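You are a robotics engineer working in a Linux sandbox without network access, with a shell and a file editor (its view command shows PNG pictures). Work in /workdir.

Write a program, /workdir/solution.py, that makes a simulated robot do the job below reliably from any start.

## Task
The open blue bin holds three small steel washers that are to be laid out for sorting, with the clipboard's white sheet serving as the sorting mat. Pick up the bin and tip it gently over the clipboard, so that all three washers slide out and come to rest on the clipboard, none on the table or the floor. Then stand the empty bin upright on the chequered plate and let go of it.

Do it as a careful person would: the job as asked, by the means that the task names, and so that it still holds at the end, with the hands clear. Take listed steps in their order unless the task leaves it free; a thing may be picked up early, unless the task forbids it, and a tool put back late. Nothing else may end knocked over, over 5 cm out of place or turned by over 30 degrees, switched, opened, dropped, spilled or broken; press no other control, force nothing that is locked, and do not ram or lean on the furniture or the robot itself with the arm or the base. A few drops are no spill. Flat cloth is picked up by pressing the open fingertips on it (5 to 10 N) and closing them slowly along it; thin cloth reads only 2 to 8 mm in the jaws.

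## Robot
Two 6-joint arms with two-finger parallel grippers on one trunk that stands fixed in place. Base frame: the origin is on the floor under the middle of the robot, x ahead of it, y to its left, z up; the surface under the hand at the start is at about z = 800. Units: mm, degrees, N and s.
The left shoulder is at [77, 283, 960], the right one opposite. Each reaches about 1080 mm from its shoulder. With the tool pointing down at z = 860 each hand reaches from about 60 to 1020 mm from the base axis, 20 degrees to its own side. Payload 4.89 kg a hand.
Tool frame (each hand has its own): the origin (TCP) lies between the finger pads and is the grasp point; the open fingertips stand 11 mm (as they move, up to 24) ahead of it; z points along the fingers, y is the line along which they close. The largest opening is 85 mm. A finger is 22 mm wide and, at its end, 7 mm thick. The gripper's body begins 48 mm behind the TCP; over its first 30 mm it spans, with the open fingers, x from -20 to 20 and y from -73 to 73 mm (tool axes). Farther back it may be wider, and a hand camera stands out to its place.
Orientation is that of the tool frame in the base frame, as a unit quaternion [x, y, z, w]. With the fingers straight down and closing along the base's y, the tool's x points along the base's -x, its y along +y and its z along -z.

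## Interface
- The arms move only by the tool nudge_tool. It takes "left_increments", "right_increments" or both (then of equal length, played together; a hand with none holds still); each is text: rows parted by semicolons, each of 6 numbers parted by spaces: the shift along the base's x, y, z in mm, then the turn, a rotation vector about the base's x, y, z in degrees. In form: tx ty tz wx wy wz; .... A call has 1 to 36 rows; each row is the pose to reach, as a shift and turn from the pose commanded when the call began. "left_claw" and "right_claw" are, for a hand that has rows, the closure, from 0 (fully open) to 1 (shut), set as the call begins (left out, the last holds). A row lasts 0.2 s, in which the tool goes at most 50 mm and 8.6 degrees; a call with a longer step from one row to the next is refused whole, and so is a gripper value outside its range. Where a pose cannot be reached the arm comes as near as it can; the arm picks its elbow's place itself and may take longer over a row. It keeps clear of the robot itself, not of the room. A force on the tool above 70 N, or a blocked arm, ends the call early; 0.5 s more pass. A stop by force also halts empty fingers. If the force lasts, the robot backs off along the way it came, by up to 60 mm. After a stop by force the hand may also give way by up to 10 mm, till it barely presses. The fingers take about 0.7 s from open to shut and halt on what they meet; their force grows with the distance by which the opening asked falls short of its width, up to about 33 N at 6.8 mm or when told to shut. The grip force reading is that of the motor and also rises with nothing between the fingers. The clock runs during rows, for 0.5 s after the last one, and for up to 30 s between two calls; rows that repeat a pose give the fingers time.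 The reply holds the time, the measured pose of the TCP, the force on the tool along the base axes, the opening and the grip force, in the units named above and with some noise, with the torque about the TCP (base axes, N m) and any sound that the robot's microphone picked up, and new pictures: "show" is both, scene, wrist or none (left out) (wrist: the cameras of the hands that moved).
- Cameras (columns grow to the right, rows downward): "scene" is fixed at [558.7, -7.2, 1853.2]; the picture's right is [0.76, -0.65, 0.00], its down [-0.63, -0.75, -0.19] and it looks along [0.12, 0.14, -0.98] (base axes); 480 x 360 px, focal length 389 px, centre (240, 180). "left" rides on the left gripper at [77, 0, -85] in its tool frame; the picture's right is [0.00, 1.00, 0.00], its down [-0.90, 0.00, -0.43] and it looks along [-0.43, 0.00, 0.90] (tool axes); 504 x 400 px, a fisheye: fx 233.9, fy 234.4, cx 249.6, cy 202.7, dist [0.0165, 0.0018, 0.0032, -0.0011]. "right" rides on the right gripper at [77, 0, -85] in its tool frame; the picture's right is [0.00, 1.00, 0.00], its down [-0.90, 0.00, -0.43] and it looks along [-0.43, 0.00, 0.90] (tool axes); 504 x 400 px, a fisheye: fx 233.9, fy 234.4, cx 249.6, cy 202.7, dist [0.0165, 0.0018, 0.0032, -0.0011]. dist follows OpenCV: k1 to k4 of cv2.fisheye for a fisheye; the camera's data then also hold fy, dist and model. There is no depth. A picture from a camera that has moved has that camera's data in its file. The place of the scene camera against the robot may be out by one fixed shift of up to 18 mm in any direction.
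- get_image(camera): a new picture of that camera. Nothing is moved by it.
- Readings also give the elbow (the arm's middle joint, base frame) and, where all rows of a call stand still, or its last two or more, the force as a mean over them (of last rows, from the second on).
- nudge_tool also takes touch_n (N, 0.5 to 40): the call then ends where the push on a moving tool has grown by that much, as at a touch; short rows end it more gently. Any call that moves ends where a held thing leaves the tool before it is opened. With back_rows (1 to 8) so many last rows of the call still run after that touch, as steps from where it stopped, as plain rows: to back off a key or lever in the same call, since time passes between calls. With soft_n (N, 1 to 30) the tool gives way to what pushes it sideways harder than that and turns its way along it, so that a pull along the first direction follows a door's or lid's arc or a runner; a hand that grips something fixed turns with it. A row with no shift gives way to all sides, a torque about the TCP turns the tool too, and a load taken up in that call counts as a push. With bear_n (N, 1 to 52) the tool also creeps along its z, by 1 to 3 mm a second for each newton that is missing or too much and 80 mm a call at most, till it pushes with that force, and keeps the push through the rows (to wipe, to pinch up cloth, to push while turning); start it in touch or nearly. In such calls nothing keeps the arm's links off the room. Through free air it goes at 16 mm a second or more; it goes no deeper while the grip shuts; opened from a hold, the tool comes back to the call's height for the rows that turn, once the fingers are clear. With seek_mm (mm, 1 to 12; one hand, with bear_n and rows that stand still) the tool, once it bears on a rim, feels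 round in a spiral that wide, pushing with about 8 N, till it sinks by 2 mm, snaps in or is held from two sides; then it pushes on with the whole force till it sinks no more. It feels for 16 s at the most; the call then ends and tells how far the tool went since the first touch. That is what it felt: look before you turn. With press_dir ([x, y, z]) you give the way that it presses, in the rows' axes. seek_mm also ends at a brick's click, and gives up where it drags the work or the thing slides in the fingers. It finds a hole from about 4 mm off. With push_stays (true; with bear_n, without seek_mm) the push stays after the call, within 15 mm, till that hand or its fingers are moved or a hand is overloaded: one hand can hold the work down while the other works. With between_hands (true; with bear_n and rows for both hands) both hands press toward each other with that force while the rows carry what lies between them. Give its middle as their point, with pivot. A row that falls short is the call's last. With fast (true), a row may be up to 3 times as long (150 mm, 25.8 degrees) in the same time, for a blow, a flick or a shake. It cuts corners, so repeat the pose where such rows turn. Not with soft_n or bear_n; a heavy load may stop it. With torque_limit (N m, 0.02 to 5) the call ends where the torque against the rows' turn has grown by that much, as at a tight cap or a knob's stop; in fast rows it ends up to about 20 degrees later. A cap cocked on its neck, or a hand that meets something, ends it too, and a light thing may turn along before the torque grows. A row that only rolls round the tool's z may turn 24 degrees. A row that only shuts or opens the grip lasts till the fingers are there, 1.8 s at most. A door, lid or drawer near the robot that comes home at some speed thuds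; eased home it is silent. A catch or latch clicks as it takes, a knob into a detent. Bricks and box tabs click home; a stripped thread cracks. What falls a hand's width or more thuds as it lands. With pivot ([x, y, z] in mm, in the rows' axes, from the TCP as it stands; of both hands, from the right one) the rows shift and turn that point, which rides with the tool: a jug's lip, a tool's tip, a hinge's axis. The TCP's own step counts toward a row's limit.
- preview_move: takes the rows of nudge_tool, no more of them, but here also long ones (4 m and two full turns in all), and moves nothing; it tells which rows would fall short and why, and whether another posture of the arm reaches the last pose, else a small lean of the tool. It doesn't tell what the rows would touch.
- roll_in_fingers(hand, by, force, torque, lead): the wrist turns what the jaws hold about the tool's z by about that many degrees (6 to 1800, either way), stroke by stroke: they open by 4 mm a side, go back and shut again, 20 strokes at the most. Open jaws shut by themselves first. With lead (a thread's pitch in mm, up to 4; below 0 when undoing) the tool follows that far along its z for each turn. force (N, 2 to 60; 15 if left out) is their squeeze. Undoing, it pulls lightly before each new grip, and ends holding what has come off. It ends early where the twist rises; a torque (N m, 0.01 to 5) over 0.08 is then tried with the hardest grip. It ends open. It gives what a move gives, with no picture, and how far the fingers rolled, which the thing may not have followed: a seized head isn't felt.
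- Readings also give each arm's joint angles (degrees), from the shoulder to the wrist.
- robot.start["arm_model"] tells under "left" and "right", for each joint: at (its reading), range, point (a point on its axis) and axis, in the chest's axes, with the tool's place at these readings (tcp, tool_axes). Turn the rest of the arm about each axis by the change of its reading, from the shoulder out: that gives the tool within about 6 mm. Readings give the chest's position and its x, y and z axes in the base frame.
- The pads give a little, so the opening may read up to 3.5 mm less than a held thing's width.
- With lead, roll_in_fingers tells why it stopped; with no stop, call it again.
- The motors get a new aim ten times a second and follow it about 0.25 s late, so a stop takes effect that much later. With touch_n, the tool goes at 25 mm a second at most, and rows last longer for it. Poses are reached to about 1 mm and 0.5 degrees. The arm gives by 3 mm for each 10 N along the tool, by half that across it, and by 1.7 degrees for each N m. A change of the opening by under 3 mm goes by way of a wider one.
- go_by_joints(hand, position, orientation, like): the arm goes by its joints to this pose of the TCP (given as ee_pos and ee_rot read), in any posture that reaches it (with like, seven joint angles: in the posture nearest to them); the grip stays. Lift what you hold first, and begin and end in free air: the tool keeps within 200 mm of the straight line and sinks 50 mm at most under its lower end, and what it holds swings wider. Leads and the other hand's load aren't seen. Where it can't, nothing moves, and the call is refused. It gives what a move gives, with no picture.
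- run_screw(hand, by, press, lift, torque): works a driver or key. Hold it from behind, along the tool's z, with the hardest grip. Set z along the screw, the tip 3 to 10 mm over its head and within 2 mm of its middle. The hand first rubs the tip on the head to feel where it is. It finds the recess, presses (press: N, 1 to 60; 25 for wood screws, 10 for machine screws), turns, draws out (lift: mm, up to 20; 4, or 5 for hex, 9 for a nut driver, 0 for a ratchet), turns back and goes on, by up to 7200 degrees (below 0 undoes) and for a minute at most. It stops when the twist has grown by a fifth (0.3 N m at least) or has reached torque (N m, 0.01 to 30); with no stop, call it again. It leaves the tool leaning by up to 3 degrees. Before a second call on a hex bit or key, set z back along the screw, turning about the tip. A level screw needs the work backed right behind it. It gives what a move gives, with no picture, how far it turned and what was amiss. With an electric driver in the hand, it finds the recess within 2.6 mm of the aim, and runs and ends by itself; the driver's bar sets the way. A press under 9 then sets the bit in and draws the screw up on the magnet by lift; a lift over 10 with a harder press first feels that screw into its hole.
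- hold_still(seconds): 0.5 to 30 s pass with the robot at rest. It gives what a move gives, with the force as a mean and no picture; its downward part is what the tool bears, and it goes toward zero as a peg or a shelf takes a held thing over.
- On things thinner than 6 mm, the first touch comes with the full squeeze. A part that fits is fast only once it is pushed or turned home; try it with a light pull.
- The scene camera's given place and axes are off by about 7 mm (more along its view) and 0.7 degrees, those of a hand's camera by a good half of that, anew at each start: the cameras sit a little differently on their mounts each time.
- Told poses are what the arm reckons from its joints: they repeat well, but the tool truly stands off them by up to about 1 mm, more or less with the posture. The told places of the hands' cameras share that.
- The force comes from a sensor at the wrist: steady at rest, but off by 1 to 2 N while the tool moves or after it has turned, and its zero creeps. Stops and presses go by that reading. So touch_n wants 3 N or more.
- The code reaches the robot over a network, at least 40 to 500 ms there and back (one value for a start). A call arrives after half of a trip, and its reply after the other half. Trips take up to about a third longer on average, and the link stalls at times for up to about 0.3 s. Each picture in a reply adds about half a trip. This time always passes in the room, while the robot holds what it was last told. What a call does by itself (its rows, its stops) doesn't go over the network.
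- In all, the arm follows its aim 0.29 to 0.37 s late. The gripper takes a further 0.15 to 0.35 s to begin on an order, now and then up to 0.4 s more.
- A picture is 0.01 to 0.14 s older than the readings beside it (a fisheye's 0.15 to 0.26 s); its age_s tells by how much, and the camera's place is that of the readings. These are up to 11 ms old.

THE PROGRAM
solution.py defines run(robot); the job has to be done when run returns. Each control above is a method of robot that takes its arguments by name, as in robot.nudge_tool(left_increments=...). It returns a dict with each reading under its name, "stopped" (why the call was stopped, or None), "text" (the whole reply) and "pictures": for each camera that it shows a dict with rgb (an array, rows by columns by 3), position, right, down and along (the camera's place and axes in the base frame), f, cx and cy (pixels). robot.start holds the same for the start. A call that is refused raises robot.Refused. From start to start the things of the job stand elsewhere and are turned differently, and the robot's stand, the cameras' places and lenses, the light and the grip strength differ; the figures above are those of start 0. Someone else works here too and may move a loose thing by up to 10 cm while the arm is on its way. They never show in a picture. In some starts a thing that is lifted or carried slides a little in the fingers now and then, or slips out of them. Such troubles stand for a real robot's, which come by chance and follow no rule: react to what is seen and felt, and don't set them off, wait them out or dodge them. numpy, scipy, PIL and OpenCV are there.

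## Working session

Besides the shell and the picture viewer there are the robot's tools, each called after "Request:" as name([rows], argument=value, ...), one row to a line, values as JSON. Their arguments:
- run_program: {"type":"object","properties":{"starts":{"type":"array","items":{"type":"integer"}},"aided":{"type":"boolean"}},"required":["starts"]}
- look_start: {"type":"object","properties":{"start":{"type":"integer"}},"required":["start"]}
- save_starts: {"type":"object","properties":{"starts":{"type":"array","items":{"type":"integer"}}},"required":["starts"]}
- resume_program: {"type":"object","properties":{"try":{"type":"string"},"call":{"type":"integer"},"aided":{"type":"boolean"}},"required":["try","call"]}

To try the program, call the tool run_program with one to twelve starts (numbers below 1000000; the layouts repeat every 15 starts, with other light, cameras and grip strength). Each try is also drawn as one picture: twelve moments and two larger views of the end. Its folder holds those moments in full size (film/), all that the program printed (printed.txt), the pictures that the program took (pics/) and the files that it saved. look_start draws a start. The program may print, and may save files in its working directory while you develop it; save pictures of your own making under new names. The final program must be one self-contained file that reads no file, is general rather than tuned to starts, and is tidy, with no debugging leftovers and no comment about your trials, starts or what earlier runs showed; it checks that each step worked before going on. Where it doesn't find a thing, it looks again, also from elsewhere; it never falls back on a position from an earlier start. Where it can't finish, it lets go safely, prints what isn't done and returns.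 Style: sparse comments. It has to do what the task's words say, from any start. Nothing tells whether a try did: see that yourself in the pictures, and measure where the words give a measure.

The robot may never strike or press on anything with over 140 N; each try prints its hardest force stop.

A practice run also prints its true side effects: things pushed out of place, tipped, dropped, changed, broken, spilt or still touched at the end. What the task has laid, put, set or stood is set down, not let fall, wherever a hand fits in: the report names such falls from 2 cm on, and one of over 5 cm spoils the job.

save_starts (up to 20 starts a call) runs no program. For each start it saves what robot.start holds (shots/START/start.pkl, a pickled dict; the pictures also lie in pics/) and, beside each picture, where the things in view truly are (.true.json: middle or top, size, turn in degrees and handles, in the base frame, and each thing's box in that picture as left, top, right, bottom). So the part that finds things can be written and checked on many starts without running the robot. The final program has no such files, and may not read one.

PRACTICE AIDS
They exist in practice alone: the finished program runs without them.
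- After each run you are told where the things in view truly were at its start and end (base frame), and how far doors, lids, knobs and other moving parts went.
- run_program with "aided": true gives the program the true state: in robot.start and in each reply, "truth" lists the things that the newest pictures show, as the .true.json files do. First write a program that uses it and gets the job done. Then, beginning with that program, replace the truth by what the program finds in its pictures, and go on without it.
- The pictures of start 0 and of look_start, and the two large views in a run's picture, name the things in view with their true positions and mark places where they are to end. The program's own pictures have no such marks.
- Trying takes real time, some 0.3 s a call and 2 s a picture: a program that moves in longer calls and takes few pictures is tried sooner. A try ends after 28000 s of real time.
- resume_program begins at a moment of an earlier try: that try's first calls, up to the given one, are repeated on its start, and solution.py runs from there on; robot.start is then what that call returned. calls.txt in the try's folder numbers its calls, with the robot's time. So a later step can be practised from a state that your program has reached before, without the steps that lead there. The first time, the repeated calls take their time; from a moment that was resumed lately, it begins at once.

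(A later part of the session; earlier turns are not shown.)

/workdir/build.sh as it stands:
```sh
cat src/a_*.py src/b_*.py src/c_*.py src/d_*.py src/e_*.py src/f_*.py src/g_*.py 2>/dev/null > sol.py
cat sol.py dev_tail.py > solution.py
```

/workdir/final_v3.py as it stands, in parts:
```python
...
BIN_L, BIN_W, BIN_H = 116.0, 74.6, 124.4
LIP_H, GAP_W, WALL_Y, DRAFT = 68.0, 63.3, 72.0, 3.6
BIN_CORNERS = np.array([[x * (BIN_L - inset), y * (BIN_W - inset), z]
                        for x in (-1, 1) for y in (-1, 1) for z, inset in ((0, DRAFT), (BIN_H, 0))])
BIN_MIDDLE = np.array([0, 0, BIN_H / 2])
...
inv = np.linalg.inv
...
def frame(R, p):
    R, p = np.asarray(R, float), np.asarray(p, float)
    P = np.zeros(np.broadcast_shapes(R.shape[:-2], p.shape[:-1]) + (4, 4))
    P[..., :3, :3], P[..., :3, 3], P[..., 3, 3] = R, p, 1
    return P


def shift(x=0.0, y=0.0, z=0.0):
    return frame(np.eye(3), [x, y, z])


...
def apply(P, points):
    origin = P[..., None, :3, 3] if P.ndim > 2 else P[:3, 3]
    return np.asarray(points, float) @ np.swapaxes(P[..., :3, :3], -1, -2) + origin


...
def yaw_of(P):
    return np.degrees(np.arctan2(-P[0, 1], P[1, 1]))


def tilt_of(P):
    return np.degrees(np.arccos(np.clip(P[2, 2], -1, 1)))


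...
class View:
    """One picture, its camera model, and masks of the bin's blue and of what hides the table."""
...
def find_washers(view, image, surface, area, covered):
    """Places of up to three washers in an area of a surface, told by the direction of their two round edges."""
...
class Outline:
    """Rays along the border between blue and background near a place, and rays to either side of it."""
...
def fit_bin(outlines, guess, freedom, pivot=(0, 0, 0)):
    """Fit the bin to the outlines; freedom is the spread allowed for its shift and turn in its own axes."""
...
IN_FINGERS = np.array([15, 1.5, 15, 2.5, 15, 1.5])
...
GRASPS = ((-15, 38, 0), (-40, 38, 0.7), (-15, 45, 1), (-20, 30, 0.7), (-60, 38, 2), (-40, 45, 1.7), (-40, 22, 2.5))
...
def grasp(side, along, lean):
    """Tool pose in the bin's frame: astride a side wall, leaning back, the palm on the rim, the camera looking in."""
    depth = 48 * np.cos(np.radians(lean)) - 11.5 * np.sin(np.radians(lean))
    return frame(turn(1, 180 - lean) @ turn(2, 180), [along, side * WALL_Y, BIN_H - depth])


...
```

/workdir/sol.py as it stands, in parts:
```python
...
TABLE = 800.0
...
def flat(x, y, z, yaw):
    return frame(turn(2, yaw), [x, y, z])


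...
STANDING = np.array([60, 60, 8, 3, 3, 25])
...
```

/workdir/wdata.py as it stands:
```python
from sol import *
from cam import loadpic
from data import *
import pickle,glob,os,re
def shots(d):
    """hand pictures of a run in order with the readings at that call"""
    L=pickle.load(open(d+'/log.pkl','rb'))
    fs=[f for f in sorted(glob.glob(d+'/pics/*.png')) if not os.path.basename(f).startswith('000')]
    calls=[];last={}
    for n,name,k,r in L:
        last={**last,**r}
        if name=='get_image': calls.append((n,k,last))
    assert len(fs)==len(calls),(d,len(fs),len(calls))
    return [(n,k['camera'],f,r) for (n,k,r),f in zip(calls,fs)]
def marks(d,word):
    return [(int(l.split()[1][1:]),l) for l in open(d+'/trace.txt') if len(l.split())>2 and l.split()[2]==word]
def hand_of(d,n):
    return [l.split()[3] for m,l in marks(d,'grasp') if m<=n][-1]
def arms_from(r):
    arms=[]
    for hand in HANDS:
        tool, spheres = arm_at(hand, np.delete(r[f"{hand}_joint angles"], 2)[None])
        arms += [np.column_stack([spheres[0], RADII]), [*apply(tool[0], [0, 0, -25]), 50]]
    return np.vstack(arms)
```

View /workdir/runs/036_start133/film.png

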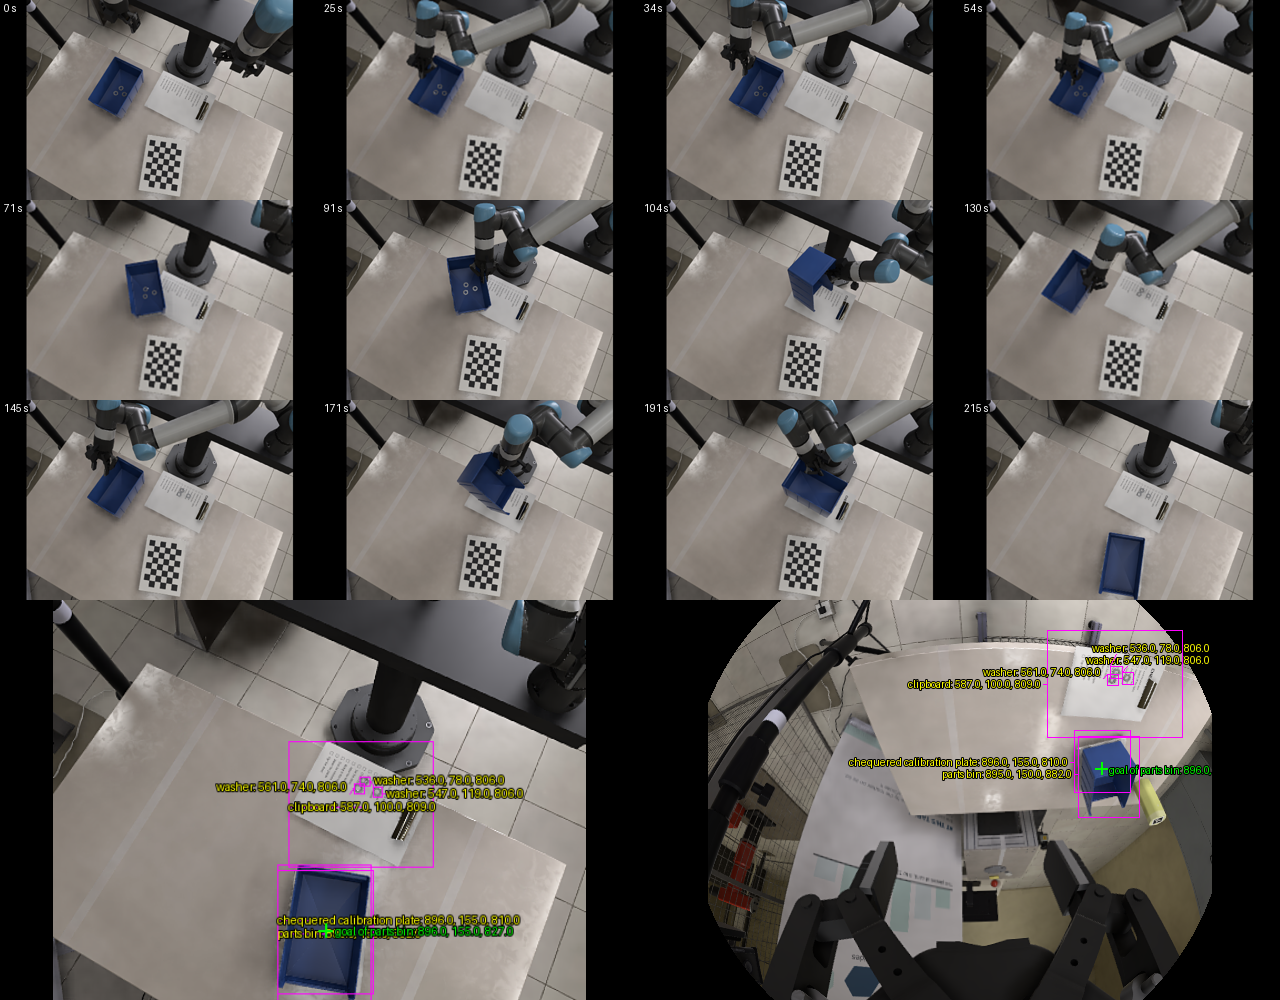

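View /workdir/runs/036_start130/film.png

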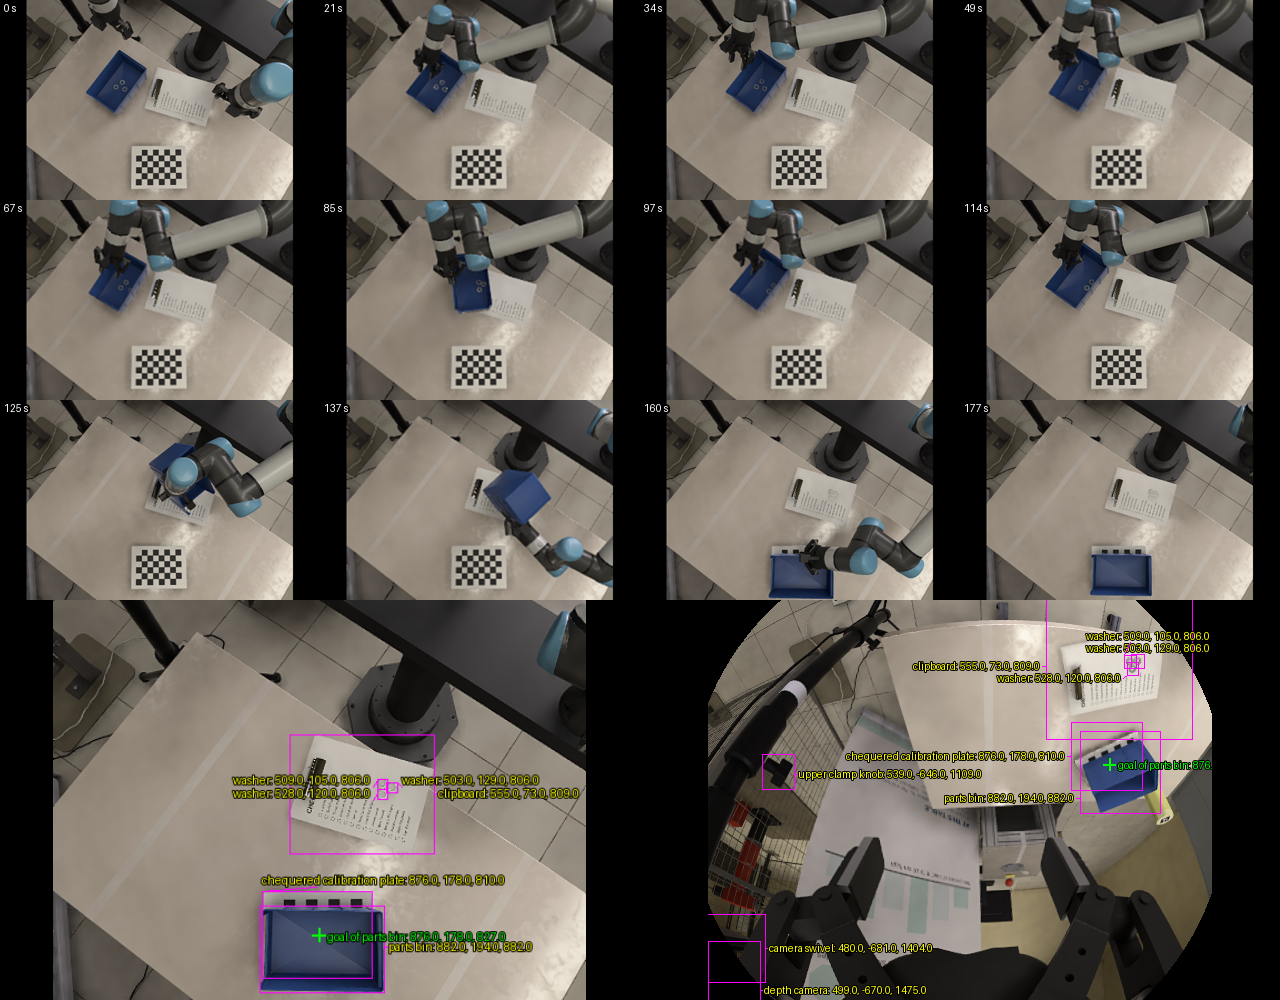

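```bash
cd /workdir && ls runs/036_start133/pics | grep png | tr '\n' ' '; cat mont.py
```

```text
000_left.png 000_right.png 000_scene.png 006_left.png 010_left.png 012_left.png 015_scene.png 016_left.png 017_right.png 023_scene.png 024_left.png 025_right.png 027_left.png 031_left.png 034_scene.png 035_left.png 036_right.png 038_left.png 041_left.png 043_left.png 046_scene.png 047_left.png 048_right.png 053_scene.png 054_left.png 055_right.png 058_left.png 062_left.png 064_left.png 066_scene.png 067_left.png 068_right.png 070_scene.png 071_left.png 072_right.png 073_left.png 075_scene.png 076_left.png 077_right.png 079_scene.png 080_left.png 081_right.png 083_left.png 086_left.png 088_left.png 091_left.png 093_scene.png 094_left.png 095_right.png 097_left.png 099_left.png 106_scene.png 107_left.png 108_right.png 110_left.png 111_scene.png 112_left.png 113_right.png 115_left.png 118_left.png 120_left.png 122_scene.png 123_left.png 124_right.png 126_left.png 128_scene.png 129_left.png 130_right.png 131_left.png 133_scene.png 134_left.png 135_right.png 137_scene.png 138_left.png 139_right.png 141_left.png 144_left.png 146_scene.png 147_left.png 148_right.png 150_left.png 152_scene.png 153_left.png 154_right.png 158_left.png 161_scene.png 162_left.png 163_right.png import sys,cv2,numpy as np,os
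def mont(fs,out,cols=3,k=1):
    ims=[]
    for f in fs:
        im=cv2.imread(f) if isinstance(f,str) else f
        if k!=1: im=cv2.resize(im,None,fx=k,fy=k,interpolation=cv2.INTER_CUBIC if k>1 else cv2.INTER_AREA)
        if isinstance(f,str): cv2.putText(im,os.path.basename(f)[:-4],(3,15),0,.5,(0,255,255),1)
        ims.append(im)
    H=max(i.shape[0] for i in ims);W=max(i.shape[1] for i in ims)
    rows=-(-len(ims)//cols)
    M=np.zeros((rows*H,cols*W,3),'uint8')
    for n,i in enumerate(ims): M[n//cols*H:n//cols*H+i.shape[0],n%cols*W:n%cols*W+i.shape[1]]=i
    cv2.imwrite(out,M)
if __name__=='__main__':
    d=sys.argv[1]
    mont([f'{d}/pics/{n}.png' for n in sys.argv[4:]],'v/m.png',int(sys.argv[2]),float(sys.argv[3]))
```

```bash
cd /workdir && python3 mont.py runs/036_start133 4 0.75 012_left 016_left 031_left 035_left 043_left 047_left 064_left 071_left 076_left 080_left 083_left 086_left 088_left 091_left 094_left 099_left
```

```text
(no output)
```

View /workdir/v/m.png

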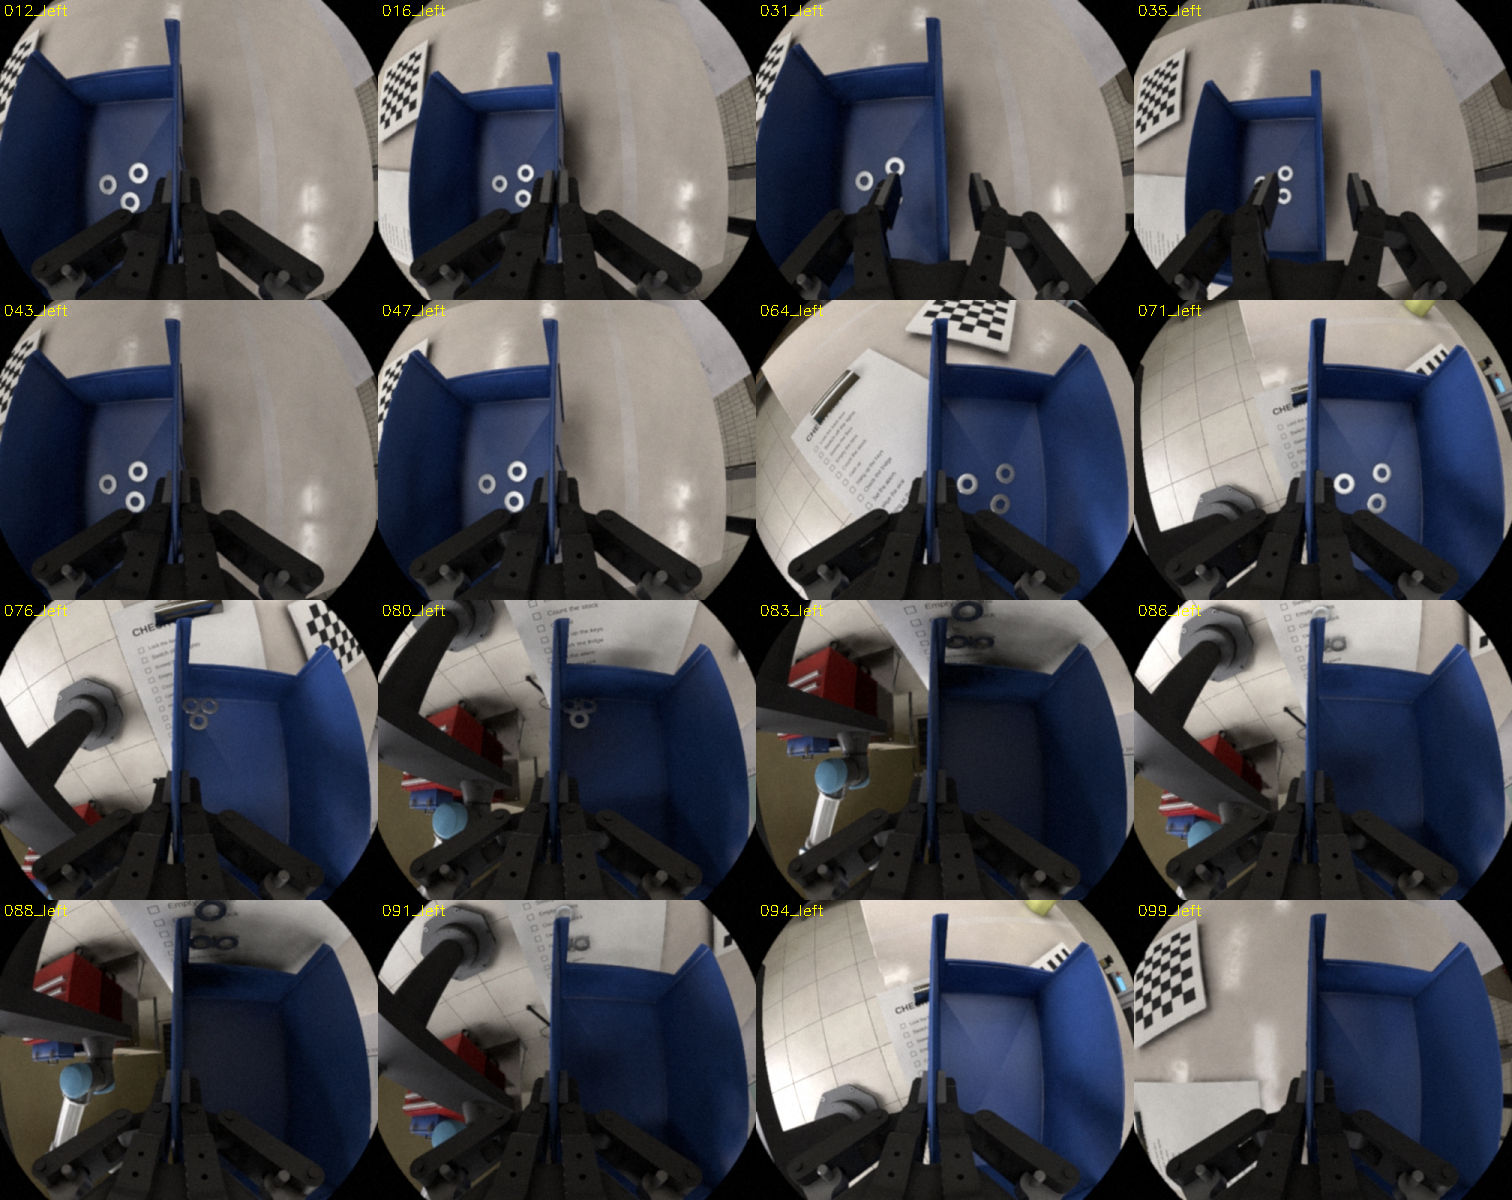

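```bash
cd /workdir && sh build.sh; cat summ.py | head -40
```

```text
import sys,re,glob
for d in sorted(glob.glob('runs/%s_*'%sys.argv[1]),key=lambda d:int(d.split('start')[1])):
    L=open(d+'/trace.txt').read().splitlines();o=[]
    last=None
    for l in L:
        w=l.split()
        if len(w)>2 and w[2]=='down': o.append('down %s %s z%s'%(w[3][0],w[4],w[5]))
        if len(w)>2 and w[2]=='hold':
            m=re.findall(r'<([-\d]+) ([-\d]+) ([-\d.]+) y([-\d.]+) t([-\d.]+)',l)
            g=[float(x) for x in m[-1]];t=float(m[0][4]) if len(m)>1 else 0
            if last and (abs(g[2]-last[2])>4 or abs(g[0]-last[0])>5 or abs(g[4]-last[4])>3): o.append('[t%.0f x%+.0f z%+.0f r%+.0f]'%(t,g[0]-last[0],g[2]-last[2],g[4]-last[4]))
            if float(w[3])<.7:o.append('q'+w[3])
            last=g
        if len(w)>2 and w[2]=='closed': 
            g=[float(x) for x in re.findall(r'<([-\d]+) ([-\d]+) ([-\d.]+) y([-\d.]+) t([-\d.]+)',l)[-1]];last=None
            if float(w[3])<.7:o.append('closedq'+w[3])
        if 'regrasp' in l: o.append('REGRASP@'+w[0])
        if 'left the tool' in l: o.append('OUT')
        if 'fell short' in l: o.append('SHORT')
        if 'refused' in l: o.append('REFUSED')
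        if len(w)>2 and w[2]=='washers' : o.append('w%s/%.0f'%(w[3],float(w[4])))
        if len(w)>2 and w[2]=='result' : o.append('W%s'%(w[3]))
        if len(w)>2 and w[2]=='track' and w[-1]=='None': o.append('LOST-'+w[3])
        if len(w)>2 and w[2]=='lowered': o.append('low '+w[3][0]+' '+w[6])
    for n in ('clipboard','chequered'):
        k=[l for l in L if 'TRUE '+n in l]
        if len(k)>1: o.append('MOVED-'+n)
    print(d[5:],' '.join(o))
```

Request:
run_program(starts=[133,130], aided=true)

```text
start 133: the program ran to its end; ended at 81 s after 50 calls; force stops 0; side effects: none; picture: runs/037_start133/film.png
truly, at the start (base frame, mm): parts bin middle [687.0, -190.0, 862.0], turned 90.0 degrees; clipboard middle [587.0, 100.0, 809.0], turned 0.0 degrees; washer middle [702.0, -210.0, 805.0], turned -90.0 degrees; washer middle [687.0, -170.0, 805.0], turned -90.0 degrees; washer middle [667.0, -200.0, 805.0], turned -90.0 degrees; chequered calibration plate middle [896.0, 155.0, 810.0], turned 19.0 degrees
truly, at the end (base frame, mm): parts bin middle [887.0, 148.0, 882.0], turned 109.0 degrees; clipboard middle [587.0, 100.0, 809.0], turned 0.0 degrees; washer middle [602.0, 95.0, 806.0], turned -4.0 degrees; washer middle [556.0, 97.0, 806.0], turned -29.0 degrees; washer middle [573.0, 80.0, 806.0], turned 31.0 degrees; chequered calibration plate middle [896.0, 155.0, 810.0], turned 19.0 degrees

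start 130: the program ran to its end; ended at 122 s after 71 calls; force stops 0; side effects: none; picture: runs/037_start130/film.png
truly, at the start (base frame, mm): parts bin middle [680.0, -179.0, 862.0], turned 90.0 degrees; clipboard middle [555.0, 73.0, 809.0], turned -162.0 degrees; washer middle [695.0, -199.0, 805.0], turned -90.0 degrees; washer middle [680.0, -159.0, 805.0], turned -90.0 degrees; washer middle [660.0, -189.0, 805.0], turned -90.0 degrees; chequered calibration plate middle [876.0, 178.0, 810.0], turned 126.0 degrees
truly, at the end (base frame, mm): parts bin middle [875.0, 192.0, 882.0], turned 35.0 degrees; clipboard middle [555.0, 73.0, 809.0], turned -162.0 degrees; washer middle [553.0, 103.0, 806.0], turned 11.0 degrees; washer middle [500.0, 78.0, 806.0], turned 117.0 degrees; washer middle [514.0, 108.0, 806.0], turned -166.0 degrees; chequered calibration plate middle [876.0, 178.0, 810.0], turned 126.0 degrees; camera swivel middle [480.0, -681.0, 1404.0], turned to -0.0 degrees (shut -75.0, open 30.0); upper clamp knob middle [539.0, -646.0, 1109.0], turned to 0.0 degrees (shut 0.0, open 180.0); depth camera middle [499.0, -670.0, 1475.0], turned to 20.0 degrees (shut 0.0, open 35.0)
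truly, parts that move: camera swivel turns from -75 (shut) to 30 (open) degrees: -0 at the start, -0 to -0 on the way, -0 at the end; upper clamp knob turns from 0 (shut) to 180 (open) degrees: 0 at the start, 0 to 0 on the way, 0 at the end; depth camera turns from 0 (shut) to 35 (open) degrees: 20 at the start, 20 to 20 on the way, 20 at the end
```

```bash
cd /workdir && cat t_fit106.py | head -50; cat runs/036_start133/pics/073_left.json; ls runs/036_start133
```

```text
from wdata import *
from mont import mont
d='runs/024_start106'
S={s[0]:s for s in shots(d)}
closed=S[85];s=S[94]
print(closed[1],s[1])
v0=View(loadpic(closed[2]),arms_from(closed[3]))
tool=frame(Rotation.from_quat(s[3]['left_ee_rot']).as_matrix(),s[3]['left_ee_pos'])
G=grasp(1,-17,38)
v1=View(loadpic(s[2]),arms_from(s[3]));m=v1.gripper.copy();m[:215]=False
ims=[]
for name,g in (('real',v0.gripper),('none',None),('harness',m)):
    v=View(loadpic(s[2]),arms_from(s[3]),g)
    H=tool@inv(G);o=Outline(v,apply(H,BIN_MIDDLE),400)
    P,q=fit_bin([o],H,IN_FINGERS,G[:3,3])
    g2=inv(P)@tool
    print(name,q,g2[:3,3].round(),tilt_of(g2),len(o.border))
    im=v.rgb[:,:,::-1].astype('uint8').copy()
    im[v.unsure]=(im[v.unsure]*0.5+[0,60,0]).astype('uint8')
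    for u in v.project(v.position+o.border*100): cv2.circle(im,tuple(map(int,u)),1,(0,0,255),-1)
    ims.append(im)
mont(ims,'v/m.png',3)
{"position": [493.1, 87.6, 1062.4], "right": [0.9165, -0.374, 0.1421], "down": [-0.3488, -0.9208, -0.1745], "along": [0.1961, 0.1103, -0.9744], "f": 233.9, "cx": 249.6, "cy": 202.7, "fy": 234.4, "dist": [0.0165, 0.0018, 0.0032, -0.0011], "model": "fisheye", "age_s": 0.197}calls.txt
film
film.png
pics
printed.txt
solution.py
```

```bash
cd /workdir && cat > t_133.py <<'EOF'
import json,sys,numpy as np,cv2
from PIL import Image
from final_v3 import *
d='runs/036_start133/pics/'
def pic(n):
    p=json.load(open(d+n+'.json'));p['rgb']=np.array(Image.open(d+n+'.png').convert('RGB'));return p
def toolof(p):
    A=np.array([p['right'],p['down'],p['along']]).T
    C=np.array([[0,1,0],[-.9,0,-.43],[-.43,0,.9]]).T
    R=Rotation.from_matrix(A@inv(C)).as_matrix()
    return frame(R,np.array(p['position'])-R@[77,0,-85])
arms=np.array([[0,0,-5000,10.]])
v0=View(pic('064_left'),arms)
best=None
for side in (1,-1):
  for al,le,_ in GRASPS:
    G=grasp(side,al,le);T=toolof(pic('064_left'));H=T@inv(G)
    if tilt_of(H)<4: print(side,al,le,H[:3,3].round(),tilt_of(H).round(1),yaw_of(H).round(1))
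side=int(sys.argv[1]);G=grasp(side,-15,38)
for n in '064 067 071 073 076 080 083 086 088 091 094 097 099'.split():
    p=pic(n+'_left');v=View(p,arms,v0.gripper);T=toolof(p);H=T@inv(G)
    P,q=fit_bin([Outline(v,apply(H,BIN_MIDDLE),400)],H,IN_FINGERS,G[:3,3])
    if q>.4:G=inv(P)@T
    H=T@inv(G)
    print(n,'q%.2f'%q,'tilt %.1f'%tilt_of(H),'roll %.1f'%np.degrees(np.arcsin(H[2,1])),'toolroll %.1f'%np.degrees(np.arcsin(T[2,1])),'grip',G[:3,3].round(),'%.1f'%tilt_of(G),'low %.0f'%apply(H,BIN_CORNERS)[:,2].min())
    if n in('064','067','071','073'):
        print('   ',np.round(find_washers(v, v.rgb[..., 0], H @ shift(z=4), (-55, BIN_L - 10, 10 - WALL_Y, WALL_Y - 10), v.gripper)).tolist())
EOF
python3 t_133.py 1
```

```text
1 -15 38 [627. -62. 807.] 1.5 37.1
1 -40 38 [647. -47. 807.] 1.5 37.1
1 -60 38 [662. -35. 808.] 1.5 37.1
-1 -15 38 [540.  53. 809.] 1.5 37.1
-1 -40 38 [560.  68. 809.] 1.5 37.1
-1 -60 38 [576.  80. 810.] 1.5 37.1
064 q1.00 tilt 1.9 roll 1.3 toolroll -0.8 grip [-17.  66.  95.] 142.0 low 801
    [[10.0, -10.0, 0.0], [-0.0, 38.0, 0.0], [-26.0, -2.0, 0.0]]
067 q1.00 tilt 5.8 roll -5.2 toolroll 7.1 grip [-17.  66.  94.] 142.0 low 847
    [[12.0, -10.0, 0.0], [-0.0, 36.0, 0.0], [-26.0, -2.0, 0.0]]
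071 q0.94 tilt 7.2 roll -6.7 toolroll 8.2 grip [-17.  66.  95.] 141.9 low 849
    [[10.0, -10.0, 0.0], [-2.0, 36.0, 0.0], [-26.0, -2.0, 0.0]]
073 q0.93 tilt 7.1 roll -6.7 toolroll 8.2 grip [-17.  66.  95.] 141.9 low 849
    [[10.0, -10.0, 0.0], [-2.0, 36.0, 0.0], [-26.0, -2.0, 0.0]]
076 q0.90 tilt 43.2 roll -8.4 toolroll 9.6 grip [-17.  66.  95.] 141.9 low 830
080 q1.00 tilt 79.1 roll -6.2 toolroll 6.9 grip [-17.  66.  95.] 141.9 low 827
083 q1.00 tilt 101.6 roll -3.6 toolroll 3.5 grip [-17.  66.  95.] 142.1 low 803
086 q1.00 tilt 66.9 roll -7.2 toolroll 8.1 grip [-17.  66.  95.] 142.2 low 847
088 q0.97 tilt 99.4 roll -4.0 toolroll 4.1 grip [-17.  66.  95.] 142.5 low 803
091 q1.00 tilt 67.5 roll -7.6 toolroll 8.6 grip [-16.  66.  95.] 142.4 low 846
094 q0.93 tilt 6.8 roll -6.8 toolroll 8.3 grip [-18.  66.  97.] 144.8 low 854
097 q1.00 tilt 7.2 roll -6.9 toolroll 8.8 grip [-18.  66.  96.] 144.8 low 849
099 q1.00 tilt 6.8 roll -6.5 toolroll 8.2 grip [-17.  66.  96.] 144.9 low 851
```

```bash
cd /workdir && cat > t_133b.py <<'EOF'
exec(open('t_133.py').read().split("v0=View")[0])
def desc(P): return '%s yaw %.1f roll %.1f pitch %.1f'%(P[:3,3].round(1),yaw_of(P),np.degrees(np.arcsin(P[2,1])),np.degrees(np.arcsin(-P[2,0])))
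cs=np.zeros(3)
def view(n,g=None):
    p=pic(n+'_left');T=toolof(p);p['position']=np.array(p['position'])+T[:3,:3]@cs
    return View(p,arms,g),T
for (a,b,c),side in ((('006','010','012'),-1),(('038','041','043'),-1),(('058','062','064'),1)):
    G=grasp(side,-15,38)
    _,T=view(c);B=T@inv(G);B=flat(B[0,3],B[1,3],TABLE,yaw_of(B))
    for n in (a,b):
        v,T=view(n);B,q=fit_bin([Outline(v,apply(B,BIN_MIDDLE),300)],B,STANDING,BIN_MIDDLE);print(n,'q%.2f'%q,desc(B),'| tool',desc(T))
    v,T=view(c);seen,q=fit_bin([Outline(v,apply(B,BIN_MIDDLE),400)],B,IN_FINGERS,G[:3,3]);print(c,'q%.2f'%q,desc(seen),'| tool',desc(T))
    g=inv(seen)@T;print('  grip',desc(g));g[1,3]=G[1,3];g[2,3]=np.median([g[2,3],G[2,3],T[2,3]-TABLE])
    cs=cs+(inv(g)@inv(seen)@T)[:3,3];print('  shift',cs.round(1))
EOF
python3 t_133b.py; python3 mont.py runs/036_start133 3 1 053_scene 054_left 058_left 062_left 064_left 067_left
```

```text
006 q1.00 [ 688.4 -184.8  800.9] yaw 0.6 roll 0.8 pitch 0.6 | tool [ 667.1 -265.2  963.5] yaw 179.8 roll 0.3 pitch -37.9
010 q1.00 [ 688.5 -185.3  802. ] yaw 0.9 roll 1.0 pitch 0.8 | tool [ 675.5 -259.8  894.3] yaw -179.7 roll -0.6 pitch -37.4
012 q0.66 [ 683.1 -190.3  805.3] yaw 0.3 roll -0.3 pitch -1.9 | tool [ 675.6 -259.8  894.2] yaw -179.7 roll -1.0 pitch -37.4
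  grip [ -5.  -70.   88.8] yaw 180.0 roll -1.3 pitch -35.5
  shift [-2.9 -1.9  4. ]
038 q1.00 [ 688.  -179.1  796.2] yaw 0.3 roll 0.4 pitch 0.1 | tool [ 674.5 -253.2  959.3] yaw -179.9 roll -0.2 pitch -38.0
041 q1.00 [ 688.4 -179.5  796. ] yaw 0.4 roll 0.4 pitch -0.4 | tool [ 674.  -251.9  894.5] yaw -179.9 roll -0.7 pitch -37.6
043 q0.60 [ 683.6 -179.8  799.3] yaw 1.0 roll 0.9 pitch -1.9 | tool [ 673.9 -251.7  894.3] yaw -179.9 roll -0.9 pitch -37.6
  grip [ -7.8 -70.2  96.4] yaw 179.1 roll 0.0 pitch -35.7
  shift [-1.6 -3.7  2.3]
058 q1.00 [627.8 -60.9 802.5] yaw 37.1 roll 1.1 pitch -1.2 | tool [575.1 -32.3 973.4] yaw -143.8 roll -0.7 pitch -38.6
062 q0.89 [628.4 -61.  802. ] yaw 36.9 roll 1.1 pitch -1.2 | tool [570.6 -15.8 900.4] yaw -142.6 roll -1.2 pitch -39.2
064 q0.79 [614.3 -51.3 806.6] yaw 42.6 roll 8.5 pitch -4.3 | tool [570.3 -15.8 901.1] yaw -142.9 roll -0.8 pitch -39.3
  grip [-1.7 69.3 85.5] yaw 175.0 roll 8.0 pitch -35.3
  shift [-6.4 -2.1  9.2]
```

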